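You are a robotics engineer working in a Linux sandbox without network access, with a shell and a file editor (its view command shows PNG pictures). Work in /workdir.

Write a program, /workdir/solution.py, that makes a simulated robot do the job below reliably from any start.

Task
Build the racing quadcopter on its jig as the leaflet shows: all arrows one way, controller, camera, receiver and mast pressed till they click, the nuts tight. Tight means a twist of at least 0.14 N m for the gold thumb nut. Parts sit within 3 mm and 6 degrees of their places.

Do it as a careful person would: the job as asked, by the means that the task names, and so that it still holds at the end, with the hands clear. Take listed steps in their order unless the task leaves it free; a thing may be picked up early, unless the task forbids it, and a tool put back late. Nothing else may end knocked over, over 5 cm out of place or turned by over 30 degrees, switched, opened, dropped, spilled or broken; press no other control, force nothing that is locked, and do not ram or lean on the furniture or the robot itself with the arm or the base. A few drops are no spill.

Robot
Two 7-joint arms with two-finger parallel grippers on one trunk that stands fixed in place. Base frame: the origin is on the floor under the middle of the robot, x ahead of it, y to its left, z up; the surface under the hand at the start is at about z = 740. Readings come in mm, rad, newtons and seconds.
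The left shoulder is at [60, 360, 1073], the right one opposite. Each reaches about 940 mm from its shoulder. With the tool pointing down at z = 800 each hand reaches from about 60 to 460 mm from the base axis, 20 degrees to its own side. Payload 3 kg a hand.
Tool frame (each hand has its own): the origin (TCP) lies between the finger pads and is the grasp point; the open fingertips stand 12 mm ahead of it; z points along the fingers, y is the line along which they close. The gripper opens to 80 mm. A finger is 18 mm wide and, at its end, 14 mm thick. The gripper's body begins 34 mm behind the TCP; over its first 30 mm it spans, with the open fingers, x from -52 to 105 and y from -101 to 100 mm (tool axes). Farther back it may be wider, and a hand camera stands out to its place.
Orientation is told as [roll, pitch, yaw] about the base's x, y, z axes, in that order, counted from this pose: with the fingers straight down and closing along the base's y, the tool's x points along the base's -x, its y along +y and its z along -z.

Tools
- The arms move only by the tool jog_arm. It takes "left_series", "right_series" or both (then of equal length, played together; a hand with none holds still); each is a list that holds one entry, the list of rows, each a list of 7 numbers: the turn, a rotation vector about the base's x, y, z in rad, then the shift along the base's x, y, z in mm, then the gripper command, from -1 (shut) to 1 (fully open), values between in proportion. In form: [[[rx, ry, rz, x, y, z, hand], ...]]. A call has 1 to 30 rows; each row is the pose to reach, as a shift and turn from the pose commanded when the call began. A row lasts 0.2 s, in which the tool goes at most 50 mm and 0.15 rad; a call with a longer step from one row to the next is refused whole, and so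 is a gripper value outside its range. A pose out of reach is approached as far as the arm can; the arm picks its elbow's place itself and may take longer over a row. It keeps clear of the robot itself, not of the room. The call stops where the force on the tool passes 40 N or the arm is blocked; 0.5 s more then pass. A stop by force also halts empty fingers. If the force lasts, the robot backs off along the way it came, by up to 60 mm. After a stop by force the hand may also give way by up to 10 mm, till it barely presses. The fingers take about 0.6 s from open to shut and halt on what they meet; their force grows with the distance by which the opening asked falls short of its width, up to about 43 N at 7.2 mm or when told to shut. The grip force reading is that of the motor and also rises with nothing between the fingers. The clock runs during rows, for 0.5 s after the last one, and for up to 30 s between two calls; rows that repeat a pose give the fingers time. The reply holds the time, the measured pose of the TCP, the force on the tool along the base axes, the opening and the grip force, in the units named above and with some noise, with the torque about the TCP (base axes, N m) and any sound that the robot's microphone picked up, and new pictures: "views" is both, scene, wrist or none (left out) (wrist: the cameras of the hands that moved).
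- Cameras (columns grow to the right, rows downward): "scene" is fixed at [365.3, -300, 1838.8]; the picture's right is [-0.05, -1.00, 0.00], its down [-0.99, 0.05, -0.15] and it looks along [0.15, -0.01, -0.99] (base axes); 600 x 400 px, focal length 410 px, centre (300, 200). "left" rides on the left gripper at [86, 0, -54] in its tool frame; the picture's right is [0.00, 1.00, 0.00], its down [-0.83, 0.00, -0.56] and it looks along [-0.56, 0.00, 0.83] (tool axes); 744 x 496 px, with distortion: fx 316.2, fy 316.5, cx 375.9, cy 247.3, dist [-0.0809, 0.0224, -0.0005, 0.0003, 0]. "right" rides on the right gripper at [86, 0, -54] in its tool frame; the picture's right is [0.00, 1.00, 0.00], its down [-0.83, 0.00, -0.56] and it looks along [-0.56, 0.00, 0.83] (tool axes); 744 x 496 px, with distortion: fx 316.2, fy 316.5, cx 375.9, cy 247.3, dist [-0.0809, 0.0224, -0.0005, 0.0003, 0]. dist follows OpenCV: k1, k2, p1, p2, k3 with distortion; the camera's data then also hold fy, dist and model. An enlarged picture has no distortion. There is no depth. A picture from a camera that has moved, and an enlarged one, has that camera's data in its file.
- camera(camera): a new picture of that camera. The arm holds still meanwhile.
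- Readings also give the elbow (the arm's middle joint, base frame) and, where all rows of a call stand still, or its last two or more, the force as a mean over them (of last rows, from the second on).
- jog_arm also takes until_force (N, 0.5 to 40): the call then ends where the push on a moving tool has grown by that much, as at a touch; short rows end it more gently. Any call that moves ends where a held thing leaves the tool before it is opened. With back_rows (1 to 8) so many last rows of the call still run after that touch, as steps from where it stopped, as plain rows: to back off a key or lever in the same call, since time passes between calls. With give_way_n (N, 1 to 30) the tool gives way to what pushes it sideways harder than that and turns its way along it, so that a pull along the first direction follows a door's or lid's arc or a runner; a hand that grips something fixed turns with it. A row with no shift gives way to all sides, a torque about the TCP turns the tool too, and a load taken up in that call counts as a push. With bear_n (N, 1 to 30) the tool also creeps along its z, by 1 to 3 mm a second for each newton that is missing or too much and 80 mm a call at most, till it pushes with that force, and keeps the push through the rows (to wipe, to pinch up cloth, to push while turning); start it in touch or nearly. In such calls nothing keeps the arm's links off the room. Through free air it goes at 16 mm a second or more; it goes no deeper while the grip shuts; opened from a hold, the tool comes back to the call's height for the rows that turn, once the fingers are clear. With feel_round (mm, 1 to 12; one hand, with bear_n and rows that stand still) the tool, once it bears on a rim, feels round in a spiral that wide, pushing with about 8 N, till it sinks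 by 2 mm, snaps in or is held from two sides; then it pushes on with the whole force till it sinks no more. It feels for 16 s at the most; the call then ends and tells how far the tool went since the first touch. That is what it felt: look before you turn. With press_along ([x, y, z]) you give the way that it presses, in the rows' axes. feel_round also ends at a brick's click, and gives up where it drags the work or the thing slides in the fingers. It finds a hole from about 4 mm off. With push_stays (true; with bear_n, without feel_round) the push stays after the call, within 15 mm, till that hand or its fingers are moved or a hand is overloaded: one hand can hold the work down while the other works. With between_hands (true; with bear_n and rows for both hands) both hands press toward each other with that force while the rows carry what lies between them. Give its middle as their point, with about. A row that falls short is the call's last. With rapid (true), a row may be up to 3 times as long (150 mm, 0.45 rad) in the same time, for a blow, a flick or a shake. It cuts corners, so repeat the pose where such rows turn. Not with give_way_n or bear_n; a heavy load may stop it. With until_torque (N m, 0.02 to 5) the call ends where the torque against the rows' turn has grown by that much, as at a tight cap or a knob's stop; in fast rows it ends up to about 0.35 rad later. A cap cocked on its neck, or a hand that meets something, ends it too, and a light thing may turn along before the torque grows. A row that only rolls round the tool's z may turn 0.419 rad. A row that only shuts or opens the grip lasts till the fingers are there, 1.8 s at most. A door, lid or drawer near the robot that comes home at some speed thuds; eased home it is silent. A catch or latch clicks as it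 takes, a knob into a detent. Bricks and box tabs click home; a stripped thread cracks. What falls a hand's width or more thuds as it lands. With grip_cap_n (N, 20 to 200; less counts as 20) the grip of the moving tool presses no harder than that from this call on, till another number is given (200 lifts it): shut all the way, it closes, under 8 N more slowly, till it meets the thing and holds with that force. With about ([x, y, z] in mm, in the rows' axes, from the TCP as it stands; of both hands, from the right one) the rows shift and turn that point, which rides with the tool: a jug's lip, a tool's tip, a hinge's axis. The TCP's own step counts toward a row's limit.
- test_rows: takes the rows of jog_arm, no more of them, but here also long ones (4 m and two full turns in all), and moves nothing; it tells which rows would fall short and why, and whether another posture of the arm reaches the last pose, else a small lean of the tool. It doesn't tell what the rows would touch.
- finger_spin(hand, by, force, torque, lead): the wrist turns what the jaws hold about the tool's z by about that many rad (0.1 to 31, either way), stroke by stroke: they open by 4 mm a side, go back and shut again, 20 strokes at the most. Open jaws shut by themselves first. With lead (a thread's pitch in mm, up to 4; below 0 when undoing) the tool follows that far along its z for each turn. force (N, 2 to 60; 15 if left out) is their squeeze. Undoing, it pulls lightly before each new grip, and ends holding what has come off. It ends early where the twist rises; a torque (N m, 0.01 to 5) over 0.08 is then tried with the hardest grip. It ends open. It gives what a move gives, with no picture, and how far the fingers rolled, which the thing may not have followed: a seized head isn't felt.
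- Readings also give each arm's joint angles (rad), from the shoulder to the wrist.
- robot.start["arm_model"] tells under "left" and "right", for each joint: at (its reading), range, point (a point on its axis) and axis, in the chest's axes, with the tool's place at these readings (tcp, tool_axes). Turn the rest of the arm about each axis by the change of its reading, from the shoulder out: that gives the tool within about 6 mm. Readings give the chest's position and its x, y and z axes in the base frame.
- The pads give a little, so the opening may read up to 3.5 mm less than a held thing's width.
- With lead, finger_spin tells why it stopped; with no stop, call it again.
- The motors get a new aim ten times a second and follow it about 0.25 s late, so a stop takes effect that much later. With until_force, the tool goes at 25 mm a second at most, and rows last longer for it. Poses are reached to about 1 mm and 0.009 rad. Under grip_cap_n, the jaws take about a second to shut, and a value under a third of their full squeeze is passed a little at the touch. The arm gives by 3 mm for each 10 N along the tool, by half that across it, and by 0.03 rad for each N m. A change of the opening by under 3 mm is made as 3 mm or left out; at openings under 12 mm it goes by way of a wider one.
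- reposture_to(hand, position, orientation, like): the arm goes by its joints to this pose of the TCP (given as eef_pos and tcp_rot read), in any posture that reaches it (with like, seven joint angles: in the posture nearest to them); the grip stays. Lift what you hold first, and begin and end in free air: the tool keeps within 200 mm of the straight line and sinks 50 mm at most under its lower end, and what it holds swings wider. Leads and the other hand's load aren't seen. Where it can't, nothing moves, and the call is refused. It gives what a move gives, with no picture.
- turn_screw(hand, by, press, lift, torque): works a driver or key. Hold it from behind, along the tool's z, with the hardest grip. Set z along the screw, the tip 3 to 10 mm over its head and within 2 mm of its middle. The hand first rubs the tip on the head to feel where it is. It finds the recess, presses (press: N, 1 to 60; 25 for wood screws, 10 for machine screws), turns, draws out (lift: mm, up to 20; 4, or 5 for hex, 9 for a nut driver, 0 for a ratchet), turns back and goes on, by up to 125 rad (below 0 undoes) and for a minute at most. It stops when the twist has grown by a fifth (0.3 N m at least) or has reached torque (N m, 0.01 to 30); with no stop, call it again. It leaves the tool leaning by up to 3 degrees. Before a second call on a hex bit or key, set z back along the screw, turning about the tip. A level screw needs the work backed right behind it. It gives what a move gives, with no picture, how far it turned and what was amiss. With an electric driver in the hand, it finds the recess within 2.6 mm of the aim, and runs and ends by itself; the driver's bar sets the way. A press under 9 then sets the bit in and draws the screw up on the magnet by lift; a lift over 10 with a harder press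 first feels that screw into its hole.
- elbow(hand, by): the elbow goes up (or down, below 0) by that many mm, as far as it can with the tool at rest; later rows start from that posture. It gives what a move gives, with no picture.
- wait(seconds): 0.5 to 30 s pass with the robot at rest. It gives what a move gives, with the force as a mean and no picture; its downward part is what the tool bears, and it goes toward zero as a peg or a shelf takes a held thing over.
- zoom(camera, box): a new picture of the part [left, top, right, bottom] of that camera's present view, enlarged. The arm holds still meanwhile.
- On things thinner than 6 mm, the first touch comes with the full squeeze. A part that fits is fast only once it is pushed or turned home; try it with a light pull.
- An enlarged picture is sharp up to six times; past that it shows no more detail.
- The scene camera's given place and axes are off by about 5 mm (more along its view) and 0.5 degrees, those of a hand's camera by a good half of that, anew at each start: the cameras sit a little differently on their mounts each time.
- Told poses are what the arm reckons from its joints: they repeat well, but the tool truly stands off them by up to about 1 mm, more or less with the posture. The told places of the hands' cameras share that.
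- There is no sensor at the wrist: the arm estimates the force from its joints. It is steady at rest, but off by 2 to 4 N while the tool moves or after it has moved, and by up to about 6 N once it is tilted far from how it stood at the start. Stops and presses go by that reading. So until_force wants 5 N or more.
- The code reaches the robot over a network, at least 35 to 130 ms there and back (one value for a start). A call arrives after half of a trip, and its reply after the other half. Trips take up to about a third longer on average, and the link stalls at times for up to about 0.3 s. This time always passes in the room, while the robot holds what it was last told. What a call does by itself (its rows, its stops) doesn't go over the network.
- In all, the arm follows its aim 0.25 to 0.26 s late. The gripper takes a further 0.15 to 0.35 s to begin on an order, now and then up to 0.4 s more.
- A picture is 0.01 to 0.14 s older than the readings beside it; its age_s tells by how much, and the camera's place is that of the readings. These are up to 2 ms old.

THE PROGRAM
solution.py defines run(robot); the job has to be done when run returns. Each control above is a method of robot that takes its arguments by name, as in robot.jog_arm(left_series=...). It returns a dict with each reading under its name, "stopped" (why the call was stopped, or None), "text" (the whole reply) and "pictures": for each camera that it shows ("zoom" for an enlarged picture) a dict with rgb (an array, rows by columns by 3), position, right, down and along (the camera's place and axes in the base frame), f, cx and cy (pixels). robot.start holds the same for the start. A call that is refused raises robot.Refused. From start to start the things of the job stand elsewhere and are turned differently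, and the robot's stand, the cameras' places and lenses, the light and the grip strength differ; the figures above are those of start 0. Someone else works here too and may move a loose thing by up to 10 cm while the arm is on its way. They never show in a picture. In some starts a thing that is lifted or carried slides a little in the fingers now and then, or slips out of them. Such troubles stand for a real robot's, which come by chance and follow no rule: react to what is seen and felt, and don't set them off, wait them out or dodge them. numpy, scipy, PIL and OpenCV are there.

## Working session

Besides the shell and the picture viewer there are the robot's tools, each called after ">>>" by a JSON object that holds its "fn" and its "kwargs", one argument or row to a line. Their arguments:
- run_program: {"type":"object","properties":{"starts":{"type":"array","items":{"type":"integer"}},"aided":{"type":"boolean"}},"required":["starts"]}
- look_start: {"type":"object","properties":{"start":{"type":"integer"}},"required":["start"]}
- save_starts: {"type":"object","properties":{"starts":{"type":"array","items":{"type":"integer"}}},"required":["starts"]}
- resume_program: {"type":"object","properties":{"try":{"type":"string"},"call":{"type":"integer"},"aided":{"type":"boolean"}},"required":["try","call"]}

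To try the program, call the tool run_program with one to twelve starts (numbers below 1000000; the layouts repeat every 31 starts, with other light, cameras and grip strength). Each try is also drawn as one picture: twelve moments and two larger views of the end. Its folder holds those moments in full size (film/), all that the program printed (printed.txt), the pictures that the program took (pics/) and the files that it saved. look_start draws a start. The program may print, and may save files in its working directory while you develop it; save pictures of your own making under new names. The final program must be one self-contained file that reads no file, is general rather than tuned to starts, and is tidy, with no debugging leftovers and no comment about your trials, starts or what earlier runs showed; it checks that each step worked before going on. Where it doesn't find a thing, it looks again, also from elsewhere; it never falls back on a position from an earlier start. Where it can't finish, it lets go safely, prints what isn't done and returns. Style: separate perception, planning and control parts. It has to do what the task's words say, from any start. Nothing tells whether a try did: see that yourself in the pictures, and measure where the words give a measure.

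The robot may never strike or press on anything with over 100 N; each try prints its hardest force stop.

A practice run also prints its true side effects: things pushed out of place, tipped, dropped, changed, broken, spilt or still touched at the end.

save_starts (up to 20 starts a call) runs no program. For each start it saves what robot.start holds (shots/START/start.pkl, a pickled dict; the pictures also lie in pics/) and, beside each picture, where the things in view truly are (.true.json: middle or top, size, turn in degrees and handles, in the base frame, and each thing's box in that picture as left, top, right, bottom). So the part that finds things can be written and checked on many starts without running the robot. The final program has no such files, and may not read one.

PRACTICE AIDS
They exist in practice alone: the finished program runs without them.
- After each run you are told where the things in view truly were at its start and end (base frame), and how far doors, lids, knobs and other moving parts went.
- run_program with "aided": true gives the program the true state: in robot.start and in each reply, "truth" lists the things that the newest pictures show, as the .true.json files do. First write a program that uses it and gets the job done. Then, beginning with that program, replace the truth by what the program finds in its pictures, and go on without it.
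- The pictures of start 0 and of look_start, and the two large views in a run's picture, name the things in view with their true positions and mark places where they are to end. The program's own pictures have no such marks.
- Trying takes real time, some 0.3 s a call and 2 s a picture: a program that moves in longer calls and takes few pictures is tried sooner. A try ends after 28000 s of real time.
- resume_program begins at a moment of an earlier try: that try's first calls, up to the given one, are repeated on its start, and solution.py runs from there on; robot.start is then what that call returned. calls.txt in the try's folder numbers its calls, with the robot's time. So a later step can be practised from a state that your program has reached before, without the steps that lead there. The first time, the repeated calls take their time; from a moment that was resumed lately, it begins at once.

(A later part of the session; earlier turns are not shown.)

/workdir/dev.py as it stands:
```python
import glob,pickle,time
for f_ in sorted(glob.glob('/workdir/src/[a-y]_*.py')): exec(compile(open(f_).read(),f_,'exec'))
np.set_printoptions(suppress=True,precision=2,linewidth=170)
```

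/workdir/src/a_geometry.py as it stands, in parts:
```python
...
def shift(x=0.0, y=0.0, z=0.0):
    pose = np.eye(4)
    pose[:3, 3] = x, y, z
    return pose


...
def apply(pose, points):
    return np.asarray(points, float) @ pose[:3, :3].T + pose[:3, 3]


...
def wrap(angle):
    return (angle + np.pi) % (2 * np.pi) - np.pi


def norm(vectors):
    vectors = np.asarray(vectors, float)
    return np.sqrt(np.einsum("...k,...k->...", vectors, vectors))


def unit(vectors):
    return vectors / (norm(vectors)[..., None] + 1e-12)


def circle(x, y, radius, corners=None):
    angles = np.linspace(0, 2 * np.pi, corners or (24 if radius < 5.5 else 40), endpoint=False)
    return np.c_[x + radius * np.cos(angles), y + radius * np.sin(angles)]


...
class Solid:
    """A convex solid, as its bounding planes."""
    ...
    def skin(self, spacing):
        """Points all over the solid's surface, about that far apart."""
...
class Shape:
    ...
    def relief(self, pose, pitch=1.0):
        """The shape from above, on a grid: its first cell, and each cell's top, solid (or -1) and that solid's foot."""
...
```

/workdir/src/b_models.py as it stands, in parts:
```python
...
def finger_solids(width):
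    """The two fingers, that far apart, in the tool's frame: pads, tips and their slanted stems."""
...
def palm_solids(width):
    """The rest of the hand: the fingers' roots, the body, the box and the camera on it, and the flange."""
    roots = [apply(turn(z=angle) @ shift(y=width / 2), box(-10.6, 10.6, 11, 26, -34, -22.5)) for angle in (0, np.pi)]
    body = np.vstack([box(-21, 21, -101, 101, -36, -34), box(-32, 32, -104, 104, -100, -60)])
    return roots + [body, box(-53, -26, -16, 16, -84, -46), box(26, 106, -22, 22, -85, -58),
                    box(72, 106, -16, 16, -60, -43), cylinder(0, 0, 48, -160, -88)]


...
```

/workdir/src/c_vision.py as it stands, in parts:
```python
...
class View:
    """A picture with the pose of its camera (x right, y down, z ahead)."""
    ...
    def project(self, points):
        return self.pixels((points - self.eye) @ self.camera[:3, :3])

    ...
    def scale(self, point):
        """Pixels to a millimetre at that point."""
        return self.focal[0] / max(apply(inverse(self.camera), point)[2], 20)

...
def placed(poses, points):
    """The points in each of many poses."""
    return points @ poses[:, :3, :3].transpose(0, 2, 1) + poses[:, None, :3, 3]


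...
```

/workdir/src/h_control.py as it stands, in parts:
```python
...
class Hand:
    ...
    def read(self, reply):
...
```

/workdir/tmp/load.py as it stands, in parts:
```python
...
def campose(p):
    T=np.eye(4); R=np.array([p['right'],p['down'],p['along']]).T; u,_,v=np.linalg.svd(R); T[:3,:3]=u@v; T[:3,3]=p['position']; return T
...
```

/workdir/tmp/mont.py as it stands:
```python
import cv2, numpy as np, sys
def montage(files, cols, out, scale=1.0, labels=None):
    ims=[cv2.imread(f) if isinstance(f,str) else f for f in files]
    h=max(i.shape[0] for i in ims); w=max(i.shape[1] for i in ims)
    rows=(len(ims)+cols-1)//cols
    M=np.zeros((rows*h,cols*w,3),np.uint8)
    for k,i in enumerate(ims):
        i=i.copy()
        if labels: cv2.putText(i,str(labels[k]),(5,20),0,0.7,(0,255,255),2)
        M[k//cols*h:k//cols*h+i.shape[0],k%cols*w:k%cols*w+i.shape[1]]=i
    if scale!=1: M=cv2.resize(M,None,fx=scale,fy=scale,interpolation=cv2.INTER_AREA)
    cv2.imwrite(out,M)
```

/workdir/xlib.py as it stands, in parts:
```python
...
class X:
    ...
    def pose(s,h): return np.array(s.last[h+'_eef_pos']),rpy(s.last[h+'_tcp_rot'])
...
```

```bash
cd /workdir && cat src/d_detect.py
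```

```text
# =====================================================================================
# Perception, part 2: finding things by their colours and edges
# =====================================================================================

HUES = {"red": (-20, 10, 0.45, 2), "orange": (11, 28, 0.36, 2), "wood": (27, 43, 0.26, 0.6),
        "yellow": (32, 62, 0.58, 2), "green": (105, 170, 0.3, 2), "blue": (200, 245, 0.4, 2),
        "purple": (250, 325, 0.2, 2)}  # the range of hue and of saturation, where the table counts as neutral
COLOURS = list(HUES) + ["black", "white", "grey"]
KEY_COLOURS = {"bottom plate": ("black",), "top plate": ("black",), "deck plate": ("orange", "black")}
HALF_TURN = [turn(z=np.pi)]
TWINS = {"jig": HALF_TURN, "bottom plate": HALF_TURN, "deck plate": HALF_TURN, "top plate": HALF_TURN,
         "controller": [turn(z=k * np.pi / 2) for k in (1, 2, 3)], "camera": [turn(x=np.pi)]}
Found = namedtuple("Found", "kind pose score")


def ramp(values, low, high):
    return np.clip((values - low) / (high - low), 0, 1)


def table_colour(pictures):
    """The colour that the table has for one camera: the commonest of the pale, even ones."""
    pixels = np.vstack([cv2.resize(rgb, None, fx=0.125, fy=0.125, interpolation=cv2.INTER_AREA)[:42].reshape(-1, 3)
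                        for rgb in pictures]).astype(float) + 1
    tints = np.log(pixels[:, [0, 2]] / pixels[:, [1]])
    pale = (norm(tints) < 0.4) & (pixels[:, 1] > 0.5 * np.median(pixels[:, 1]))
    pixels, tints = pixels[pale], tints[pale]
    trials = tints[::max(1, len(tints) // 200)]
    support = (norm(tints[None] - trials[:, None]) < 0.03).sum(1) * np.exp(3 * (trials[:, 1] - trials[:, 0]))
    return np.median(pixels[norm(tints - trials[support.argmax()]) < 0.04], axis=0)


def colour_maps(view):
    """For each of the colours, how well each pixel agrees with it, from 0 to 255."""
    if "colours" not in view.cache:
        balanced = cv2.GaussianBlur(view.rgb.astype(np.float32), (0, 0), 0.6) / view.neutral.astype(np.float32)
        hue, saturation, value = cv2.split(cv2.cvtColor(balanced, cv2.COLOR_RGB2HSV))
        hue = np.where(hue > 335, hue - 360, hue)
        small, pale = (cv2.resize(a, None, fx=0.125, fy=0.125, interpolation=cv2.INTER_AREA) for a in (value, saturation))
        light = np.ones_like(small)
        for blur in (9, 5):
            table = ((pale < 0.13) & (small > 0.6 * light) & (small < 1.3 * light)).astype(np.float32)
            total, count = (cv2.GaussianBlur(a, (0, 0), blur) for a in (small * table, table))
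            light = (total + 0.05 * light) / (count + 0.05)
        value = value / cv2.resize(light, value.shape[::-1])
        tinted = ramp(value * saturation, 0.08, 0.2)
        saturation = saturation + 0.5 * ramp(value, 1.5, 1.9) * ramp(hue, 40, 45) * ramp(saturation, 0.2, 0.3)  # gleams
        maps = [ramp(hue, low - 3, low + 2) * ramp(hue, high + 3, high - 2) * ramp(saturation, least - 0.08, least + 0.06)
                * ramp(saturation, most + 0.06, most - 0.06) * tinted for low, high, least, most in HUES.values()]
        neutral = ramp(saturation, 0.26, 0.16)
        black, white = ramp(value, 0.68, 0.5) * ramp(value * saturation, 0.42, 0.28), ramp(value, 1.12, 1.35) * neutral
        maps += [black, white, neutral * (1 - black) * (1 - white)]
        view.cache["colours"] = (255 * np.array(maps)).astype(np.uint8)
    return view.cache["colours"]


class Pattern:
    """Points of a thing that lies in one of its rests, with the colours that should and should not show there."""

    def __init__(self, kind, rest):
        self.kind, self.shape, self.rest = kind, SHAPES[kind], rest
        pitch = max(0.5, self.shape.radius / 150)
        first, top, owner, foot = self.shape.relief(rest, pitch)
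        names = np.array([COLOURS.index(colour) if colour else -2 for colour in self.shape.colours] + [-1])
        labels = names[owner].astype(np.int32)
        for colour, mark in self.shape.marks if rest[2, 2] > 0.9 else []:
            corners = np.round(apply(rest, mark)[:, 1::-1] / pitch - first[::-1]).astype(np.int32)
            cv2.fillPoly(labels, [corners], COLOURS.index(colour) if colour else -2)
        random = np.random.default_rng(0)
        areas = {label: (labels == label).sum() * pitch ** 2 for label in np.unique(labels) if label >= 0}
        self.main = max(areas, key=areas.get)
        self.area = areas[self.main]
        groups = []
        for label, area in areas.items():
            depth = distance_transform_edt(labels == label) * pitch
            least = min(max(1.5, pitch), 0.55 * depth.max())
            cells = random.permutation(np.argwhere(depth >= least))[:16]
            if label == self.main:
                inside = distance_transform_edt(owner >= 0) * pitch
                cells = np.vstack([cells, random.permutation(np.argwhere((depth >= least) & (inside < least + 2.5)))[:26]])
            high, low = top[tuple(cells.T)], foot[tuple(cells.T)]
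            sunk = random.random(len(cells)) * (high - low) * (len(areas) == 1)
            groups.append((np.c_[(cells + first) * pitch, high - sunk], label, True, area ** 0.3))
        if COLOURS[self.main] != "grey":
            padded = np.pad(owner < 0, 16, constant_values=True)
            gap, nearest = distance_transform_edt(padded, return_indices=True)
            cells = random.permutation(np.argwhere(np.abs(gap * pitch - max(4.5, 3 * pitch)) < pitch))[:36]
            beside = tuple(nearest[:, cells[:, 0], cells[:, 1]] - 16)
            groups.append((np.c_[(cells - 16 + first) * pitch, (top[beside] + foot[beside]) / 2], self.main, False,
                           self.area ** 0.3))
        self.points = apply(inverse(rest), np.vstack([group[0] for group in groups]))
        member = np.repeat(np.arange(len(groups)), [len(group[0]) for group in groups])
        self.colours, self.wanted, powers = (np.array([group[k] for group in groups]) for k in (1, 2, 3))
        self.colours, self.wanted, self.powers = self.colours[member], self.wanted[member], powers / powers.sum()
        self.groups = (member[:, None] == np.arange(len(groups))).astype(np.float32)
        keys = [COLOURS.index(name) for name in KEY_COLOURS.get(kind, ())]
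        self.keys = {key: areas[key] for key in keys if key in areas} or {self.main: self.area}

    def scores(self, poses, views):
        """How well the colours agree with the pictures, for each of many poses."""
        points = placed(poses, self.points)
        total, count = np.zeros((2,) + points.shape[:2], np.float32)
        for view in views:
            rows, columns, shown = view.cells(points)
            total += colour_maps(view)[self.colours, rows, columns] * shown
            count += shown
        agree = np.where(self.wanted, total / 255, count - total / 255)
        doubt = 0.08 * self.groups.sum(0)
        shares = (agree @ self.groups + 0.3 * doubt) / (count @ self.groups + doubt)
        return np.exp(np.log(0.05 + 0.95 * shares) @ self.powers)

    def guesses(self, view, level, random, within):
        """For each patch of a key colour in the picture, the pose on that level that suits it best."""
        guesses = []
        for key, area in self.keys.items():
            patches = ((colour_maps(view)[key] > 110) & view.unhidden()).astype(np.uint8)
            count, labels, stats, middles = cv2.connectedComponentsWithStats(patches)
            anchors = apply(self.rest, self.points[(self.colours == key) & self.wanted])
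            for index in range(1, count):
                left, top, width, height, size = stats[index]
                place = view.on_level(middles[index], level)[0] if size > 5 else None
                size = size / view.scale(place) ** 2 / area if size > 5 and within(place) else 0
                if not 0.12 < size < 25:
                    continue
                pixels = np.argwhere(labels[top:top + height, left:left + width] == index)[:, ::-1] + [left, top]
                trials = int((120 + 14 * min(self.shape.radius, 130)) * np.clip(size, 0.7, 3))
                anchor = anchors[random.integers(len(anchors), size=trials)]
                spins = Rotation.from_rotvec(random.uniform(-np.pi, np.pi, (trials, 1)) * UP)
                poses = np.tile(np.eye(4), (trials, 1, 1))
                poses[:, :3, :3] = spins.as_matrix()
                poses[:, :3, 3] = view.on_level(pixels[random.integers(len(pixels), size=trials)],
                                                level + anchor[:, 2]) - spins.apply(anchor)
                poses = poses @ self.rest
                scores = self.scores(poses, [view])
                for _ in range(1 + (size > 1.5) + (size > 3)):
                    best = scores.argmax()
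                    guesses.append((scores[best], poses[best], view))
                    scores = scores * (norm((poses - poses[best])[:, :3] @ np.r_[self.shape.middle, 1]) > self.shape.radius)
        return guesses


@functools.cache
def patterns(kind):
    return [Pattern(kind, rest) for rest in rests(kind)]


def climb(pattern, pose, views, spreads, random, rounds=6, trials=130):
    """Improves a rough pose by rounds of random steps; spreads holds typical steps. None if the colours are wrong."""
    shape, best = pattern.shape, 0.0
    for number in range(rounds):
        steps = random.standard_normal((trials, len(spreads))) @ spreads
        steps[0] = 0
        poses = stepped(shape, pose, steps)
        scores = pattern.scores(poses, views)
        if number == 2:
            if best < 0.45:
                return None
            edge_scores = edge_scorer(shape, pose, views, 110)
        if number >= 2:
            scores = scores * (0.25 + edge_scores(poses, 2.5 if number < rounds - 2 else 1.3))
        order = np.argsort(-scores)[:trials // 8]
        pose, best = poses[order[0]], scores[order[0]]
        spreads = np.vstack([(steps[order] - steps[order].mean(0)) / np.sqrt(len(order)) * 0.9, 0.45 * spreads])
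    return pose


def judge(pattern, pose, views):
    """From 0 to 1, how well colours and edges together bear out that the thing lies there."""
    edges = edge_scorer(pattern.shape, pose, views, 220)(pose[None], 0.5)[0]
    return float(pattern.scores(pose[None], views)[0] * np.sqrt(edges))


def best_views(shape, pose, views, most=4):
    """The views that show the thing largest."""
    middle = apply(pose, shape.middle)
    points = apply(pose, shape.points[::max(1, len(shape.points) // 30)])
    merits = np.array([view.sees(points).mean() ** 2 * view.scale(middle) / norm(view.eye - middle) for view in views])
    return [views[k] for k in np.argsort(-merits)[:most] if merits[k] > 0.1 * merits.max()]


def arrow_match(shape, pose, views):
    """How well the pictures agree with the thing's arrow near where this pose puts it, from 0 to 1."""
    mark = shape.marks[0][1]
    middle, length = (mark.min(0) + mark.max(0)) / 2, np.ptp(mark[:, 0])
    points = middle + grid((0.7 * length, length / 12), (0.5 * length, length / 12), 0, 0, 0, 0)[:, :3]
    inside = np.array([cv2.pointPolygonTest(mark[:, :2].astype(np.float32), point[:2], False) > 0 for point in points])
    points = apply(pose, points + grid((4, 1), (1, 1), 0, 0, 0, 0)[:, None, :3])
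    expected, total = unit(inside - inside.mean()), np.zeros(len(points))
    for view in views:
        rows, columns, shown = view.cells(points)
        tones = view.tones(0.8)[rows, columns]
        tones = tones - tones.mean(1, keepdims=True)
        total += shown.all(1) * norm(expected @ tones) / (norm(tones.reshape(len(tones), -1)) + 0.2)
    return total.max() / len(views)


def right_way_round(pattern, pose, views, spreads, reaches):
    """Of this pose and those that the thing's outline can hardly tell from it, the right one."""
    shape = pattern.shape
    twins = [pose @ shift(*shape.middle) @ twin @ shift(*-shape.middle) for twin in TWINS.get(pattern.kind, [])]
    if twins and shape.marks and shape.marks[0][0] and pose[2, 2] > 0.5:
        best = int(np.argmax([arrow_match(shape, candidate, views) for candidate in [pose] + twins]))
        return refine(shape, twins[best - 1], views, spreads, (3,) + reaches, 200).pose if best else pose
    twins = [refine(shape, twin, views, spreads, reaches, 200).pose for twin in twins if abs(twin[2, 2]) < 0.5]
    return max([pose] + twins, key=lambda candidate: judge(pattern, candidate, views)) if twins else pose


def pin_down(pattern, pose, source, views, level, random, loose):
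    """From a guess in one view to the best fit in all of them: flat on the level, or raised and tilted if loose."""
    shape, best = pattern.shape, Found(pattern.kind, pose, 0.0)
    views = best_views(shape, pose, views)
    ray = source.eye - apply(pose, shape.middle)
    wide, tilt, reaches = 1.5 + shape.radius / 25, 0.12 if shape.radius > 50 else 0.03, (2.5, 1.5, 1)
    for raised in (0, 1) if loose else (0,):
        if not views or (best.score > 0.7 and shape.radius < 50):
            break
        spreads = np.diag([wide, wide, 0, raised * tilt, raised * tilt, 0.04 + 2.5 / shape.radius])
        spreads[2, :3] = raised * 7 * ray / ray[2]
        rough = climb(pattern, moved(pose, 0.8 * spreads[2]), views, spreads, random, rounds=6 + 3 * raised)
        if rough is None or not -5 < apply(rough, shape.corners)[:, 2].min() - level < 75:
            continue
        bounds = [2, 2, 2, tilt, tilt, 0.1] if raised else [2, 2, 0.3, 0.002, 0.002, 0.1]
        fit = refine(shape, rough, views, bounds, reaches, 200).pose
        fit = right_way_round(pattern, fit, views, bounds, reaches)
        score = judge(pattern, fit, views)
        if score > best.score + 0.015:
            best = Found(pattern.kind, fit, score)
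    return best


def overlap(kind, pose, other_kind, other_pose):
    """Whether two things in these poses would take up much of the same room."""
    pair = sorted([(SHAPES[kind], pose), (SHAPES[other_kind], other_pose)], key=lambda entry: entry[0].radius)
    (small, small_pose), (large, large_pose) = pair
    if norm(apply(small_pose, small.middle) - apply(large_pose, large.middle)) > small.radius + large.radius:
        return False
    back = inverse(large_pose) @ small_pose
    if small.radius > 0.7 * large.radius and norm(apply(back, small.middle) - large.middle) < min(small.radius * 0.6, 16):
        return True
    near = np.mean(large.gaps(apply(back, small.points[::max(1, len(small.points) // 60)])) < 2)
    return near > (0.3 if small.radius > 0.6 * large.radius else 0.6)


def find(kind, count, views, level, known=(), poses=slice(0, 1), loose=True, within=lambda place: True):
    """Up to so many things of a kind, best first, that are none of the known ones. poses picks the rests to try."""
    random = np.random.default_rng(len(known))
    shape = SHAPES[kind]
    guesses = [(score, pose, view, pattern) for pattern in patterns(kind)[poses] for view in views
               for score, pose, view in pattern.guesses(view, level, random, within) if score > 0.4]
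    guesses.sort(key=lambda guess: -guess[0])
    found, tried = [], []
    for score, pose, view, pattern in guesses:
        middle = apply(pose, shape.middle)
        repeats = sum(other is pattern and norm(middle - place) < 8 + shape.radius / 3 for other, place in tried)
        sure = [entry for entry in found if entry.score > 0.6]
        if len(tried) > 8 + 6 * count or (len(sure) >= count and score < 0.7):
            break
        if (repeats >= 1 + (not any(overlap(kind, pose, kind, entry.pose) for entry in sure))
                or not within(middle) or any(overlap(kind, pose, t.kind, t.pose) for t in known)):
            continue
        tried.append((pattern, middle))
        found.append(pin_down(pattern, pose, view, views, level, random, loose))
    chosen = []
    for entry in sorted(found, key=lambda entry: -entry.score):
        if not any(overlap(kind, entry.pose, other.kind, other.pose) for other in chosen + list(known)):
            chosen.append(entry)
    return chosen[:count]


def slid_home(entry, views, way, extent):
    """A long thing that shows only in part, slid along that way of its own until its ends fit too."""
    pattern = patterns(entry.kind)[0]
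    steps = np.outer(np.arange(-extent, extent, 1.5), np.r_[entry.pose[:3, :3] @ way, 0, 0, 0])
    poses = stepped(pattern.shape, entry.pose, steps)
    corners = pattern.shape.solids[0].corners
    side = corners[corners @ way == (corners @ way).max()]
    spots = np.random.default_rng(0).dirichlet(np.ones(len(side)), 40) @ side * [1, 1, 0.4]
    spots = np.vstack([spots, spots - 2 * np.outer(spots @ way, way)])
    outward, scores = np.sign(spots @ way)[:, None] * way * 3.5, np.zeros(len(poses))
    for view in views:
        (rows, columns, shown), (far_rows, far_columns, far_shown) = (
            view.cells(placed(poses, spots + sign * outward)) for sign in (-1, 1))
        colour = colour_maps(view)[pattern.main]
        scores += (shown * far_shown * (colour[rows, columns] / 255 - colour[far_rows, far_columns] / 255)).sum(1)
    scores = np.maximum(scores, 1) * pattern.scores(poses, views) ** 2
    pose = refine(pattern.shape, poses[scores.argmax()], views, [2, 2, 0.3, 0.002, 0.002, 0.02], (3, 2, 1.5), 300).pose
    return Found(entry.kind, pose, judge(pattern, pose, views))


def find_leaflets(views, jig):
    """The leaflets, which stand behind the jig and face the robot."""
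    pattern, random, found = patterns("leaflet")[0], np.random.default_rng(0), []
    behind = flat(*jig[:3, 3] + [220, 200, 0], wrap(2 * yaw_of(jig) + np.pi) / 2)
    poses = stepped(pattern.shape, behind, grid((100, 7), (800, 9), 0, 0, 0, (0.05, 0.05)))
    scores = np.concatenate([pattern.scores(part, views) for part in np.array_split(poses, 20)])
    for _ in range(2):
        best = pin_down(pattern, poses[scores.argmax()], views[0], views, jig[2, 3], random, False)
        found.append(slid_home(best, views, np.array(ACROSS), 260))
        scores = scores * (np.abs(poses[:, 1, 3] - found[-1].pose[1, 3]) > 420)
    return [entry for entry in found if entry.score > 0.4]


def find_table_edge(views, jig, heading):
    """The long straight edge of the table that lies that way from the jig: (outward direction, distance, score)."""
    best = (None, None, 0.0)
    for angle in heading + np.arange(-0.08, 0.081, 0.008):
        out, along = np.array([np.cos(angle), np.sin(angle), 0]), np.array([-np.sin(angle), np.cos(angle), 0])
        offsets = np.arange(200, 720, 2.0)
        points = jig[:3, 3] + offsets[:, None, None] * out + np.arange(-500, 500, 20.0)[:, None] * along
        total, count = np.zeros((2, len(offsets)))
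        for view in views:
            rows, columns, shown = view.cells(points)
            way = np.gradient(view.project(points[::16]), axis=1).repeat(16, 0)[:len(offsets)]
            direction = np.round(np.arctan2(-way[..., 0], way[..., 1]) * 8 / np.pi).astype(int) % 8
            total += (view.edge_maps(1)[direction, rows, columns] * shown).sum(1) / 255
            count += shown.sum(1)
        scores = total / (count + 12)
        if scores.max() > best[2]:
            best = out, offsets[scores.argmax()] + out @ jig[:3, 3], scores.max()
    return best


def foreign_pixels(view, things):
    """Where the picture shows neither bare table nor one of the things."""
    edgy = cv2.dilate(view.edge_maps(1).max(0), np.ones((3, 3), np.uint8)) > 150
    odd = cv2.morphologyEx(((colour_maps(view)[COLOURS.index("grey")] < 128) | edgy).astype(np.uint8),
                           cv2.MORPH_CLOSE, np.ones((7, 7), np.uint8))
    known = cv2.dilate(view.covered([(thing.shape, thing.pose) for thing in things]), np.ones((17, 17), np.uint8))
    return (odd > 0) & (known == 0)


def clutter_heights(views, things, places, level):
    """How high above the table something unknown may reach over each place; not a number where no view shows it."""
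    foreign = [foreign_pixels(view, things) for view in views]
    heights, standing = np.zeros(len(places)), np.ones(len(places), bool)
    for low, high in itertools.pairwise((0, 10, 20, 35, 50, 70, 100)):
        seen, free = np.zeros((2, len(places)), bool)
        for view, pixels in zip(views, foreign):
            rows, columns, shown = view.cells(at_height(places, level + low))
            seen |= shown
            free |= shown & ~pixels[rows, columns]
        heights[~seen & (low == 0)] = np.nan
        standing &= seen & ~free
        heights[standing] = high
    return heights
```

```bash
cd /workdir && cat src/e_arm.py src/h_control.py; cat solution.py; cat tmp/det.py tmp/sv.py tmp/load.py
```

```text
# =====================================================================================
# Planning, part 1: an arm's kinematics
# =====================================================================================

class Arm:
    def __init__(self, start, side):
        model = start["arm_model"][side]
        axes, origin = np.array(start["chest axes"]), np.array(start["chest position"])
        self.rest, self.limits = np.array(model["at"]), np.array(model["range"])
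        self.points, self.axes = np.array(model["point"]) @ axes + origin, unit(np.array(model["axis"]) @ axes)
        self.tool = shift(*np.array(model["tcp"]) @ axes + origin)
        self.tool[:3, :3] = Rotation.from_matrix((np.array(model["tool_axes"]) @ axes).T).as_matrix()
        self.shoulder = self.points[0]
        self.crosses = np.cross(self.axes[:, None], np.eye(3)[None]).transpose(0, 2, 1)
        self.squares = self.crosses @ self.crosses

    def forward(self, joints):
        """The tool's pose, and each joint's place and axis."""
        angles = (joints - self.rest)[:, None, None]
        links = np.tile(np.eye(4), (7, 1, 1))
        links[:, :3, :3] += np.sin(angles) * self.crosses + (1 - np.cos(angles)) * self.squares
        links[:, :3, 3] = self.points - np.einsum("kij,kj->ki", links[:, :3, :3], self.points)
        for k in range(1, 7):
            links[k] = links[k - 1] @ links[k]
        points = np.einsum("kij,kj->ki", links[:, :3, :3], self.points) + links[:, :3, 3]
        return links[6] @ self.tool, points, np.einsum("kij,kj->ki", links[:, :3, :3], self.axes)

    def track(self, joints, pose, rounds=12):
        """The joints that reach the pose with the least motion from these, or None."""
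        for _ in range(rounds):
            tool, points, axes = self.forward(joints)
            spin = cv2.Rodrigues(pose[:3, :3] @ tool[:3, :3].T)[0].ravel()
            miss = np.r_[(pose[:3, 3] - tool[:3, 3]) / 1000, spin]
            if norm(miss[:3]) < 5e-4 and norm(spin) < 2e-3:
                return joints
            slopes = np.vstack([np.cross(axes, tool[:3, 3] - points).T / 1000, axes.T])
            change = slopes.T @ np.linalg.solve(slopes @ slopes.T + 1e-5 * np.eye(6), miss)
            joints = joints + change * min(1, 0.4 / np.abs(change).max())
        return None
# =====================================================================================
# Control, part 1: an arm with its gripper and camera
# =====================================================================================

TOOL_DOWN = np.diag([-1.0, 1.0, -1.0, 1.0])
FULLY_OPEN = 80.0


def camera_pose(picture):
    pose = shift(*picture["position"])
    axes = np.array([picture["right"], picture["down"], picture["along"]]).T
    pose[:3, :3] = Rotation.from_matrix(axes).as_matrix()
    return pose


def line(start, end, stride=45.0, swing=0.14):
    """Poses that lead straight from start to end in steps of at most that length and turn."""
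    step = step_between(start, end)
    count = max(1, int(np.ceil(max(norm(step[:3]) / stride, norm(step[3:]) / swing))))
    return [moved(start, step * k / count) for k in range(1, count + 1)]


class Hand:
    def __init__(self, robot, side):
        self.robot, self.side = robot, side
        self.read(robot.start)
        self.aim = self.pose
        self.opening = FULLY_OPEN
        self.mount = inverse(self.pose) @ camera_pose(robot.start["pictures"][side])

    def read(self, reply):
        def reading(name):
            return np.array(reply[f"{self.side}_{name}"], float)

        self.pose = np.eye(4)
        self.pose[:3, :3] = Rotation.from_euler("xyz", reading("tcp_rot")).as_matrix() @ TOOL_DOWN[:3, :3]
        self.pose[:3, 3] = reading("eef_pos")
        self.joints, self.width = reading("joint angles"), float(reading("width"))
        self.force = reading("mean force" if f"{self.side}_mean force" in reply else "force")
        self.reply = reply

    def rows(self, poses):
        grip = float(np.clip(2 * self.opening / FULLY_OPEN - 1, -1, 1))
        steps = [step_between(self.aim, pose).tolist() for pose in poses]
        return {f"{self.side}_series": [[step[3:] + step[:3] + [grip] for step in steps]]}

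    def follow(self, poses, **options):
        """Goes through the poses; returns why it was stopped, or None."""
        for first in range(0, len(poses), 20):
            part = poses[first:first + 20]
            self.read(self.robot.jog_arm(**self.rows(part), **options))
            if self.reply["stopped"]:
                self.aim = self.pose
                return self.reply["stopped"]
            self.aim = part[-1]
        return None

    def go(self, pose, stride=45.0, rest=0, **options):
        return self.follow(line(self.aim, pose, stride) + [pose] * rest, **options)

    def grip(self, opening, **options):
        self.opening = opening
        return self.follow([self.aim], **options)

    def picture(self, box_pixels=None):
        if box_pixels is None:
            return self.robot.camera(camera=self.side)["pictures"][self.side]
        return self.robot.zoom(camera=self.side, box=[float(edge) for edge in box_pixels])["pictures"]["zoom"]
exec(open('/workdir/dev.py').read())
JIG={33:(645,-220),47:(640,-120),40:(645,-220),42:(645,-222)}
def look(h,P,dist,yaw,el):
    T=turn(0,0,yaw*DEG)@turn(0,(el-55.8)*DEG,0)@TOOL_DOWN
    cam=T@h.mount; T[:3,3]=np.array(P)-dist*cam[:3,2]-cam[:3,3]; return T
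def run(robot):
    import os
    s=int(os.getcwd().split('start')[-1]); jx,jy=JIG[s%31+31]
    L,R=Hand(robot,'left'),Hand(robot,'right'); out=[]
    def rec(h,name,box=None): out.append(dict(name=name,hand=h.side,pic=h.picture(box),pose=h.pose,w=h.width,q=h.joints,mount=h.mount))
    def go(h,T):
        r=h.go(T,rest=1)
        if r or norm(step_between(h.pose,T)[:3])>2: print('stop',r,step_between(h.pose,T))
    J=[jx,jy,750]
    go(L,look(L,[600,400,740],330,0,60))
    for el,yaw,d in ((65,0,260),(60,70,240),(60,140,240),(60,-70,240),(85,0,240),(45,-30,230)):
        go(R,look(R,J,d,yaw,el)); rec(R,'jig')
        if el!=85: rec(R,'jigz',[130,60,622,388])
    go(R,look(R,[jx-170,jy-60,740],260,0,56))
    for w in (80,50,20,0):
        R.grip(w); print(w,R.width,R.reply['t'],R.reply['right_finger_force']); R.follow([R.aim]*2); rec(R,'finger',[130,168,622,496] if w>30 else [220,288,532,496])
    R.grip(80)
    go(R,look(R,[jx+220,jy,860],420,0,35)); rec(R,'leaf')
    go(R,look(R,[jx+220,jy,860],400,25,35)); rec(R,'leaf')
    go(R,look(R,[jx,jy-350,740],330,0,56)); rec(R,'wall')
    for yaw,el in((0,70),(-60,50),(60,50)):
        go(L,look(L,[jx,jy+290,740],250,yaw,el)); rec(L,'rack')
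    go(L,look(L,[jx+200,jy+200,840],380,-40,35)); rec(L,'leaf')
    pickle.dump(out,open('survey.pkl','wb')); print(R.reply['text'])
src=open('/workdir/tmp/sv.py').read(); exec(src[:src.index("if __name__")])
KIT={"bottom plate":1,"top plate":1,"deck plate":1,"rack":1,"peg strip":1,"orange arm":2,"white arm":2,"power board":1,"controller":1,"receiver":1,"camera":1,"mast":1,"standoff":4,"nut":4}
ims=[];cl=[]
for s in map(int,sys.argv[1:]):
    vs,truth=views_of(s); t0=time.time(); known=[]; print('==',s)
    for kind,n in (('jig',1),('leaflet',2)):
        t=time.time(); fs=find(kind,n,vs,740,known,loose=False) if kind=='jig' else find_leaflets(vs,known[0].pose)
        print(kind,[(f.pose[:3,3].round(0).tolist(),round(yaw_of(f.pose)/DEG),round(f.score,2)) for f in fs],round(time.time()-t,1)); known+=fs[:n]
        if kind=='leaflet':
            vs=[v.behind([(SHAPES[kind],f.pose) for f in fs[:n]]) for v in vs]
    print(find_table_edge(vs,known[0].pose,-np.pi/2),find_table_edge(vs,known[0].pose,0))
    for kind,n in KIT.items():
        t=time.time(); fs=find(kind,n,vs,740,known,poses=slice(0,3 if kind in('camera','standoff') else 1),within=lambda p:200<p[0]<1050 and -750<p[1]<known[0].pose[1,3]+620,loose=kind not in('rack','peg strip')); txt=''
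        if kind=='rack': fs=[slid_home(f,vs,np.array(ALONG),80) for f in fs]
        for f in fs:
            m=apply(f.pose,SHAPES[kind].middle); tr=[x for x in truth if NAMES[x['name']]==kind]; x=min(tr,key=lambda x:norm(m-x['centre'])) if tr else None
            if x and norm(m-x['centre'])<4 and f.score>.6 and (kind in ROUND or abs(wrap(yaw_of(f.pose)-x['yaw']*DEG))<.1) or kind=='nut' and f.score>.6: continue
            if x and norm(m-x['centre'])<15: txt+=f" [{f.score:.2f} d={norm(m-x['centre']):.1f}"+(f" y{wrap(yaw_of(f.pose)-x['yaw']*DEG)/DEG:.0f}" if kind not in ROUND else '')+f" t{tilt_of(f.pose)/DEG:.0f}/{x['tilt']}]"
            else: txt+=f" ({f.score:.2f} {m.round(0)})"
        print(' ',kind,txt,end='') if txt or len(fs)<n else 0; known+=fs[:n]
        if 'plate' in kind:
            vs=[v.behind([(SHAPES[kind],f.pose) for f in fs[:n]]) for v in vs]
    from types import SimpleNamespace as NS
    pl=np.mgrid[1100:150:-4,750:-850:-4].reshape(2,-1).T; h=clutter_heights(vs,[NS(shape=SHAPES[f.kind],pose=f.pose) for f in known],pl,740).reshape(238,-1); cl.append(np.where(np.isnan(h)[...,None],[90,0,0],(h[...,None]>0)*(55+2*h[...,None])).astype('u1'))
    print('total',round(time.time()-t0,1)); ims+=[draw(vs[k],[(SHAPES[f.kind],f.pose) for f in known],300) for k in (1,2)]
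montage(cl,4,'tmp/m.png')
exec(open('/workdir/tmp/load.py').read())
FS=Shape([(None,s) for s in finger_solids(80)])
def views_of(s):
    o,truth=pickle.load(open(f'runs/008_start{s}/survey.pkl','rb')); vs=[]
    for side in ('left','right'):
        xs=[x for x in o if x['hand']==side]; fz=[x for x in xs if x['name']=='finger'][0]
        def T(x): A=np.eye(4); A[:3,3],A[:3,:3]=x['pose']; return A
        M=inverse(T(fz))@campose(fz['pic']); v=View(fz['pic'],M); g=grid((7,.5),(7,.5),(9,1.5),0,0,0); g[:,:3]=g[:,:3]@M[:3,:3].T
        F=refine(FS,best_step(FS,np.eye(4),[v],g,.3)[0],[v],[2,2,2,.001,.001,.001],(1,.6,.4)).pose; M=inverse(F)@M
        N=table_colour([x['pic']['rgb'] for x in xs if x['name']=='survey'])
        vs+=[View(x['pic'],T(x)@M,[(hand_shape(80),T(x))],N) for x in xs if x['name']=='survey']
    return vs,truth
PAL=np.array([(0,0,255),(0,128,255),(90,150,190),(0,255,255),(0,200,0),(255,60,0),(255,0,200),(0,0,0),(255,255,255),(110,110,110)],float)
def paint(v):
    m=colour_maps(v)/255.; im=np.einsum('kij,kc->ijc',m,PAL)+np.clip(1-m.sum(0),0,1)[...,None]*np.array([120,90,40]); im[~v.unhidden()]*=.6
    return np.clip(im,0,255).astype('u1')
if __name__=='__main__':
    ims=[]
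    for s in (40,42,47):
        vs,_=views_of(s); print(vs[0].neutral,vs[2].neutral); ims+=[paint(vs[1]),paint(vs[2])]
    montage(ims,2,'tmp/m.png')
import sys,pickle,glob,json,time,os
sys.path[:0]=['/workdir/tmp','/workdir']
for f_ in sorted(glob.glob('/workdir/src/[a-y]_*.py')): exec(compile(open(f_).read(),f_,'exec'))
from mont import montage
np.set_printoptions(suppress=True,precision=2,linewidth=170)
def campose(p):
    T=np.eye(4); R=np.array([p['right'],p['down'],p['along']]).T; u,_,v=np.linalg.svd(R); T[:3,:3]=u@v; T[:3,3]=p['position']; return T
def draw(view,items,most=1500,gamma=.7,scale=1):
    im=(255*(view.rgb[:,:,::-1]/255.)**gamma).astype('u1').copy()
    if scale!=1: im=cv2.resize(im,None,fx=scale,fy=scale,interpolation=cv2.INTER_CUBIC)
    for sh,T in items:
        for p in outline(sh,T,view,most)[1]: cv2.circle(im,tuple((((p+.5)*scale-.5)*16).astype(int)),11,(0,255,0),-1,cv2.LINE_AA,4)
    return im
NAMES={'bottom plate':'bottom plate','orange motor arm':'orange arm','white motor arm':'white arm','grey deck plate':'deck plate','blue power board':'power board','purple standoff':'standoff','top plate':'top plate','red flight controller':'controller','yellow nose camera':'camera','green tail receiver':'receiver','white compass mast':'mast','gold thumb nut':'nut'}
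def truepose(t):
    k=NAMES[t['name']]; return k,shift(*t['centre'])@turn(0,0,t['yaw']*DEG)@(turn(np.pi/2,0,0) if k=='camera' and t['tilt']>80 else np.eye(4))@shift(*-SHAPES[k].middle)
```

View /workdir/start0/pics/000_scene.png

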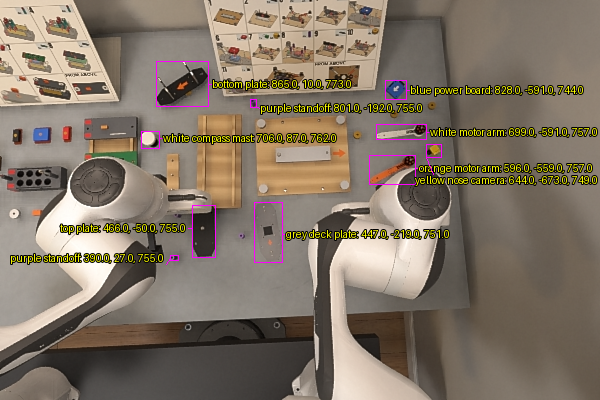

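```bash
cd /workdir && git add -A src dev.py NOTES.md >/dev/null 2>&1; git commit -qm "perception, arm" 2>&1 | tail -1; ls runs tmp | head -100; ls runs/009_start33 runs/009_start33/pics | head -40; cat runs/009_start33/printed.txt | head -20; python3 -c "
import pickle;s=pickle.load(open('shots/0/start.pkl','rb'));print(s.keys());print(s['arm_model']['right']); print(s['text'] if 'text' in s else '')"
```

```text
bash: line 59: git: command not found
runs:
002_start1
004_start4
005_start4
006_start4
007_start4
007_start9
008_start33
008_start40
008_start41
008_start42
008_start47
008_start49
008_start51
008_start61
009_start33
009_start40
009_start42
009_start47

tmp:
col.py
det.py
dims.py
fing.py
fing2.py
fit1.py
fit2.py
fit3.py
fit4.pkl
fit5.pkl
holes.py
init4.pkl
joint.pkl
joint.py
joint2.pkl
joint2.py
joint3.py
joint4.py
load.py
m.png
m1.png
m2.png
m3.png
m4.png
mont.py
rect.py
sv.py
top.py
runs/009_start33:
calls.txt
film
film.png
pics
printed.txt
solution.py
survey.pkl

runs/009_start33/pics:
000_left.json
000_left.png
000_right.json
000_right.png
000_scene.json
000_scene.png
004_right.json
004_right.png
005_zoom.json
005_zoom.png
007_right.json
007_right.png
008_zoom.json
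008_zoom.png
011_right.json
011_right.png
012_zoom.json
012_zoom.png
014_right.json
014_right.png
015_zoom.json
015_zoom.png
018_right.json
018_right.png
020_right.json
020_right.png
021_zoom.json
021_zoom.png
026_zoom.json
026_zoom.png
stop None [-7.16 10.08 -0.17  0.   -0.    0.42]
stop None [ 34.93 -27.03   2.3    0.36   0.33   1.61]
stop stopped in row 4 (right hand): the arm was blocked; the commanded pose is now the measured one [-18.3  -20.89 -12.19  -0.33   0.15   1.25]
stop stopped in row 3 (right hand): the arm was blocked (forearm on something outside); the commanded pose is now the measured one [-176.98 -123.56   11.79   -0.2     0.19    1.69]
80 80.0 21.0 0.0
50 50.1 23.4 0.0
20 20.0 25.6 0.0
0 0.0 27.9 23.7
stop None [ 23.38 -53.35 159.3   -0.42  -0.07   1.35]
stop None [  61.76 -149.55  148.01   -0.42   -0.17    1.78]
stop stopped in row 2 (right hand): the arm was blocked (forearm on something outside); the commanded pose is now the measured one [ -45.57 -397.79   41.16   -0.15    0.22    1.42]
stop stopped in row 1 (right hand): the arm was blocked; the commanded pose is now the measured one [ 112.06 -326.49  -63.9     0.      0.17    0.  ]
t: 33.8
left_eef_pos: [516.4, 398.3, 966.5]
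left_tcp_rot: [0.002, 0.073, -0.002]
left_force: [-0.7, 0.1, 0.8]
left_wrist_torque: [-0.07, -0.16, -0.22]
left_width: 80.0
left_finger_force: 0.0
left_joint angles: [0.183, -0.084, -0.265, 2.443, -0.038, 0.853, -0.056]
dict_keys(['stopped', 'text', 't', 'left_eef_pos', 'left_tcp_rot', 'left_force', 'left_wrist_torque', 'left_width', 'left_finger_force', 'left_joint angles', 'left_elbow', 'right_eef_pos', 'right_tcp_rot', 'right_force', 'right_wrist_torque', 'right_width', 'right_finger_force', 'right_joint angles', 'right_elbow', 'chest position', 'chest axes', 'pictures', 'arm_model'])
{'at': [-0.27437, -0.40596, 0.011, 2.607, 0.00541, 0.94195, -0.26826], 'range': [[-2.86234, 2.86234], [-1.72788, 1.72788], [-2.86234, 2.86234], [0.10472, 3.03687], [-2.86234, 2.86234], [-0.57596, 3.12414], [-3.64774, 2.07694]], 'point': [[60.0, -360.0, 0.0], [60.0, -360.0, 0.0], [-60.1, -326.2, 290.3], [13.1, -345.9, 322.9], [359.3, -440.2, 163.2], [359.3, -440.2, 163.2], [444.0, -463.4, 56.1]], 'axis': [[0.0, 0.0, 1.0], [0.2709, 0.9626, 0.0], [-0.3801, 0.107, 0.9187], [0.2611, 0.9653, -0.0043], [0.7792, -0.2134, -0.5894], [0.2642, 0.9645, 0.0], [-0.0014, 0.0004, -1.0]], 'slides': [False, False, False, False, False, False, False], 'tcp': [443.9, -463.4, -43.9], 'tool_axes': [[-1.0, -0.0009, 0.0014], [-0.0009, 1.0, 0.0004], [-0.0014, 0.0004, -1.0]]}
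t: 0.0
left_eef_pos: [484.1, -36.5, 1012.6]
left_tcp_rot: [0.0, 0.0, 0.0]
left_force: [0.0, 0.0, 0.0]
left_wrist_torque: [0.0, 0.0, 0.0]
left_width: 80.0
left_finger_force: 0.1
left_joint angles: [0.661, 0.157, 0.093, 2.026, -0.017, 0.958, 0.764]
left_elbow: [158.1, 274.1, 1372.0]
right_eef_pos: [443.9, -463.2, 1029.0]
right_tcp_rot: [0.0, 0.002, 0.002]
right_force: [0.0, 0.0, 0.0]
right_wrist_torque: [0.0, 0.0, 0.0]
right_width: 80.0
right_finger_force: 0.1
right_joint angles: [-0.274, -0.407, 0.01, 2.608, 0.005, 0.942, -0.269]
right_elbow: [13.0, -345.9, 1395.9]
chest position: [0.1, -0.0, 1072.9]
chest axes: [[1.0, 0.0004, 0.0], [-0.0004, 1.0, 0.0], [0.0, 0.0, 1.0]]
```

```bash
cd /workdir && mkdir -p bak && cp -r src bak/src_ctx4 && cat > src/f_world.py <<'EOF'
# =====================================================================================
# Planning, part 2: what stands where, and how high the hand has to be to clear it
# =====================================================================================

TIGHT, WIDE, ROOMY = 1.2, 4.0, 12.0  # sideways margins: for the fingers, for the rest of the hand, and on the way


def looked_up(first, heights, places, pitch=1.0):
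    """The heights of a grid with an empty border, at these places."""
    rows, columns = (np.clip(places[..., k] / pitch - first[k] + 0.5, 0, heights.shape[k] - 1).astype(np.intp)
                     for k in (0, 1))
    return heights[rows, columns]


class Thing:
    """Something on the table; doubt is how far off (mm) its pose may be."""

    def __init__(self, kind, pose, doubt):
        self.kind, self.shape, self.seat = kind, SHAPES[kind], None
        self.put(pose, doubt)

    def put(self, pose, doubt):
        self.pose, self.doubt, self.reliefs = pose, doubt, {}
        self.middle, corners = apply(pose, self.shape.middle), apply(pose, self.shape.corners)
        self.low, self.high = corners.min(0), corners.max(0)

    @property
    def body(self):
        return self.shape, self.pose

    def heights(self, places, margin):
        """How high the thing reaches within that margin of each place; 0 where it is farther off."""
        if not self.reliefs:
            first, top, _, _ = self.shape.relief(self.pose)
            self.reliefs[0] = first, np.maximum(top, 0)
        grow = round(margin + self.doubt) if margin else 0
        if grow not in self.reliefs:
            first, top = self.reliefs[0]
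            disc = cv2.getStructuringElement(cv2.MORPH_ELLIPSE, (2 * grow + 1,) * 2)
            self.reliefs[grow] = first - grow, cv2.dilate(np.pad(top, grow), disc)
        return looked_up(*self.reliefs[grow], places)

    def lies_on(self, other):
        if (self.low[:2] > other.high[:2]).any() or (self.high[:2] < other.low[:2]).any():
            return False
        first, _, owner, foot = self.shape.relief(self.pose)
        below = other.heights(np.argwhere(owner >= 0) + first, 0)
        gaps = (foot[owner >= 0] - below)[below > 0]
        return len(gaps) > 8 and np.median(gaps) > -2.5


class World:
    def __init__(self, level):
        self.level, self.things, self.walls, self.jig = level, [], [], None
        self.clutter = np.zeros(2), np.zeros((1, 1), np.float32), 1.0

    def loose(self, kind=None):
        return [thing for thing in self.things if thing.kind in KIT and not thing.seat and kind in (None, thing.kind)]

    def seated(self):
        return [thing for thing in self.things if thing.seat]

    def heights(self, places, margin, things):
        """How high the table, the walls or these things reach within that margin of each place."""
        heights = np.full(places.shape[:-1], self.level, np.float32)
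        flat_list = places.reshape(-1, places.shape[-1])
        low, high = flat_list.min(0), flat_list.max(0)
        for thing in things:
            reach = margin + thing.doubt + 1
            near = (thing.low[:2] - reach < high[:2]).all() and (thing.high[:2] + reach > low[:2]).all()
            if near and (len(low) < 3 or thing.high[2] + 30 > low[2]):
                np.maximum(heights, thing.heights(places, margin), out=heights)
        for out, distance in self.walls:
            if (np.maximum(low[:2] * out[:2], high[:2] * out[:2])).sum() > distance - margin:
                heights[places[..., :2] @ out[:2] > distance - margin] = 1e4
        return heights

    def rise(self, points, margin, things):
        """How far each set of points has to go up to be over all that is within the margin; far below zero, a bound."""
        return np.maximum((self.heights(points, margin, things) - points[..., 2]).max(-1), -30)

    def clutter_at(self, places):
        """How high something that is no known thing may reach at each place."""
        first, heights, pitch = self.clutter
        return self.level + looked_up(first, heights, places, pitch)

    def others(self, *left_out):
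        return [thing for thing in self.things if thing not in left_out]


def skin_of(solids, spacing):
    """Points over the outside of these solids."""
    points = np.vstack([solid.skin(spacing) for solid in solids])
    return points[np.min([solid.gaps(points) for solid in solids], axis=0) > -1]


@functools.cache
def part_points(kind):
    return skin_of(SHAPES[kind].solids, 3.5)


FINGER_POINTS = skin_of([Solid(corners) for corners in finger_solids(0)[:3] + palm_solids(0)[:1]], 2.6)
PALM_POINTS = skin_of([Solid(corners) for corners in palm_solids(0)[2:]], 8.0)
PALM_POINTS = PALM_POINTS[(PALM_POINTS[:, 2] > -99) | (norm(PALM_POINTS[:, :2]) > 45)]


def finger_points(width):
    one = FINGER_POINTS + [0, width / 2, 0]
    return np.vstack([one, one * [-1, -1, 1]])


def finger_rise(world, poses, width, things, margin=TIGHT):
    return world.rise(placed(poses, finger_points(width)), margin, things) + 0.3


def palm_rise(world, poses, things, margin=WIDE):
    return world.rise(placed(poses, PALM_POINTS), margin, things) + 2.5
EOF
cat > src/e_arm.py <<'EOF'
# =====================================================================================
# Planning, part 1: an arm's kinematics
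# =====================================================================================

WRIST_REACH = 705.0
BALL = unit(np.array([p for p in itertools.product((-1, -0.4, 0.4, 1), repeat=3) if np.abs(p).max() == 1]))


class Arm:
    def __init__(self, start, side):
        model = start["arm_model"][side]
        axes, origin = np.array(start["chest axes"]), np.array(start["chest position"])
        self.rest, self.limits = np.array(model["at"]), np.array(model["range"])
        self.points, self.axes = np.array(model["point"]) @ axes + origin, unit(np.array(model["axis"]) @ axes)
        self.tool = shift(*np.array(model["tcp"]) @ axes + origin)
        self.tool[:3, :3] = Rotation.from_matrix((np.array(model["tool_axes"]) @ axes).T).as_matrix()
        self.shoulder = self.points[0]
        self.crosses = np.cross(self.axes[:, None], np.eye(3)[None]).transpose(0, 2, 1)
        self.squares = self.crosses @ self.crosses

    def forward(self, joints):
        """The tool's pose, and each joint's place and axis."""
        angles = (joints - self.rest)[:, None, None]
        links = np.tile(np.eye(4), (7, 1, 1))
        links[:, :3, :3] += np.sin(angles) * self.crosses + (1 - np.cos(angles)) * self.squares
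        links[:, :3, 3] = self.points - np.einsum("kij,kj->ki", links[:, :3, :3], self.points)
        for k in range(1, 7):
            links[k] = links[k - 1] @ links[k]
        points = np.einsum("kij,kj->ki", links[:, :3, :3], self.points) + links[:, :3, 3]
        return links[6] @ self.tool, points, np.einsum("kij,kj->ki", links[:, :3, :3], self.axes)

    def track(self, joints, pose, rounds=12):
        """The joints that reach the pose with the least motion from these, or None."""
        for _ in range(rounds):
            tool, points, axes = self.forward(joints)
            spin = cv2.Rodrigues(pose[:3, :3] @ tool[:3, :3].T)[0].ravel()
            miss = np.r_[(pose[:3, 3] - tool[:3, 3]) / 1000, spin]
            if norm(miss[:3]) < 5e-4 and norm(spin) < 2e-3:
                return joints
            slopes = np.vstack([np.cross(axes, tool[:3, 3] - points).T / 1000, axes.T])
            change = slopes.T @ np.linalg.solve(slopes @ slopes.T + 1e-5 * np.eye(6), miss)
            joints = joints + change * min(1, 0.4 / np.abs(change).max())
        return None

    def posture(self, pose):
        """The joints that reach the pose with the elbow up, or None."""
        behind = pose[:3, 3] - 100 * pose[:3, 2] - self.shoulder
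        if norm(behind) > WRIST_REACH + 95:
            return None
        joints = np.array([np.arctan2(behind[1], behind[0]) * self.axes[0, 2], 0.3, 0, 1.8, 0, 1.04, 0])
        tool, _, axes = self.forward(joints)
        joints[6] = np.arctan2(np.cross(tool[:3, 1], pose[:3, 1]) @ axes[6], tool[:3, 1] @ pose[:3, 1])
        joints = self.track(joints, pose, 25)
        if joints is not None:
            joints[6] = self.limits[6].mean() + wrap(joints[6] - self.limits[6].mean())
        return joints

    def slack(self, joints):
        """How far (rad) the joints are from the ends of their ranges; below zero also when the arm is too stretched."""
        stretch = norm(self.forward(joints)[1][5] - self.shoulder) - WRIST_REACH
        return min((joints - self.limits[:, 0]).min(), (self.limits[:, 1] - joints).min()) - max(stretch, 0) / 10

    def balls(self, joints):
        """Middles and radii of balls that cover the arm from the elbow to the flange."""
        _, points, axes = self.forward(joints)
        elbow, wrist, flange, beside = points[3], points[5], points[6], -60 * axes[5]
        middles = [elbow + 35 * axes[3], elbow - 35 * axes[3], wrist, wrist + beside, flange, flange - 75 * axes[6]]
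        middles += [elbow + share * (wrist - elbow) + share * beside / 2 for share in (0.2, 0.4, 0.6, 0.8)]
        return np.array(middles), np.array([72, 72, 62, 60, 52, 52, 70, 66, 66, 66.0])
EOF
ls runs/009_start33/film | head -20
```

```text
00_0s.png
01_5s.png
02_5s.png
03_11s.png
04_16s.png
05_22s.png
06_22s.png
07_28s.png
08_34s.png
09_41s.png
10_41s.png
11_45s.png
```

```bash
cd /workdir && sed -i 's/points\[6\], -60 \* axes\[5\]/points[6], 60 * axes[5]/' src/e_arm.py && cat > tmp/balls.py <<'EOF'
exec(open('/workdir/tmp/load.py').read())
ims=[]
for s in (0,3):
    st=pickle.load(open(f'shots/{s}/start.pkl','rb')); p=st['pictures']['scene']; v=View(p,campose(p)); im=cv2.resize(p['rgb'][:,:,::-1],None,fx=1.3,fy=1.3).copy()
    for side in ('left','right'):
        a=Arm(st,side); q=np.array(st[side+'_joint angles']); print(side,a.axes[5],a.axes[0],a.posture(a.forward(q)[0]),q)
        for c,r in zip(*a.balls(q)): cv2.circle(im,tuple((v.project(c)*1.3).astype(int)),int(r*v.scale(c)*1.3),(0,255,0),1)
    ims.append(im)
montage(ims,2,'tmp/m.png'); print(len(PALM_POINTS),len(FINGER_POINTS))
for s in range(31):
    st=pickle.load(open(f'shots/{s}/start.pkl','rb')); print(s,st['left_eef_pos'],st['right_eef_pos'],end=' | ') if s<8 else 0
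EOF
python3 tmp/balls.py
```

```text
left [0.69 0.72 0.  ] [ 0.  0. -1.] [0.75 0.16 0.   2.03 0.   0.96 0.75] [ 0.66  0.16  0.09  2.03 -0.02  0.96  0.76]
right [0.26 0.96 0.  ] [0. 0. 1.] [-0.26 -0.41 -0.    2.61  0.    0.94 -0.27] [-0.27 -0.41  0.01  2.61  0.01  0.94 -0.27]
left [ 0.44  0.9  -0.  ] [ 0.  0. -1.] [ 0.44  0.18  0.    1.79 -0.    1.17  0.44] [ 0.35  0.18  0.1   1.79 -0.02  1.17  0.45]
right [ 0.1  1.  -0. ] [0. 0. 1.] [-0.1  -0.3  -0.    2.41 -0.    1.03 -0.1 ] [-0.1  -0.3   0.01  2.41  0.    1.03 -0.1 ]
1612 753
0 [484.1, -36.5, 1012.6] [443.9, -463.2, 1029.0] | 1 [529.3, 98.9, 1051.0] [615.8, -327.6, 1047.5] | 2 [409.3, -33.6, 1075.7] [437.4, -540.1, 986.3] | 3 [613.7, 98.8, 1087.1] [504.2, -402.7, 1066.0] | 4 [637.6, 184.5, 1055.9] [461.1, -330.6, 991.4] | 5 [610.0, 192.9, 1049.6] [520.7, -354.8, 1013.1] | 6 [408.6, 36.9, 1052.0] [510.3, -315.3, 1044.6] | 7 [506.1, 102.1, 997.7] [487.5, -425.6, 1090.4] | 
```

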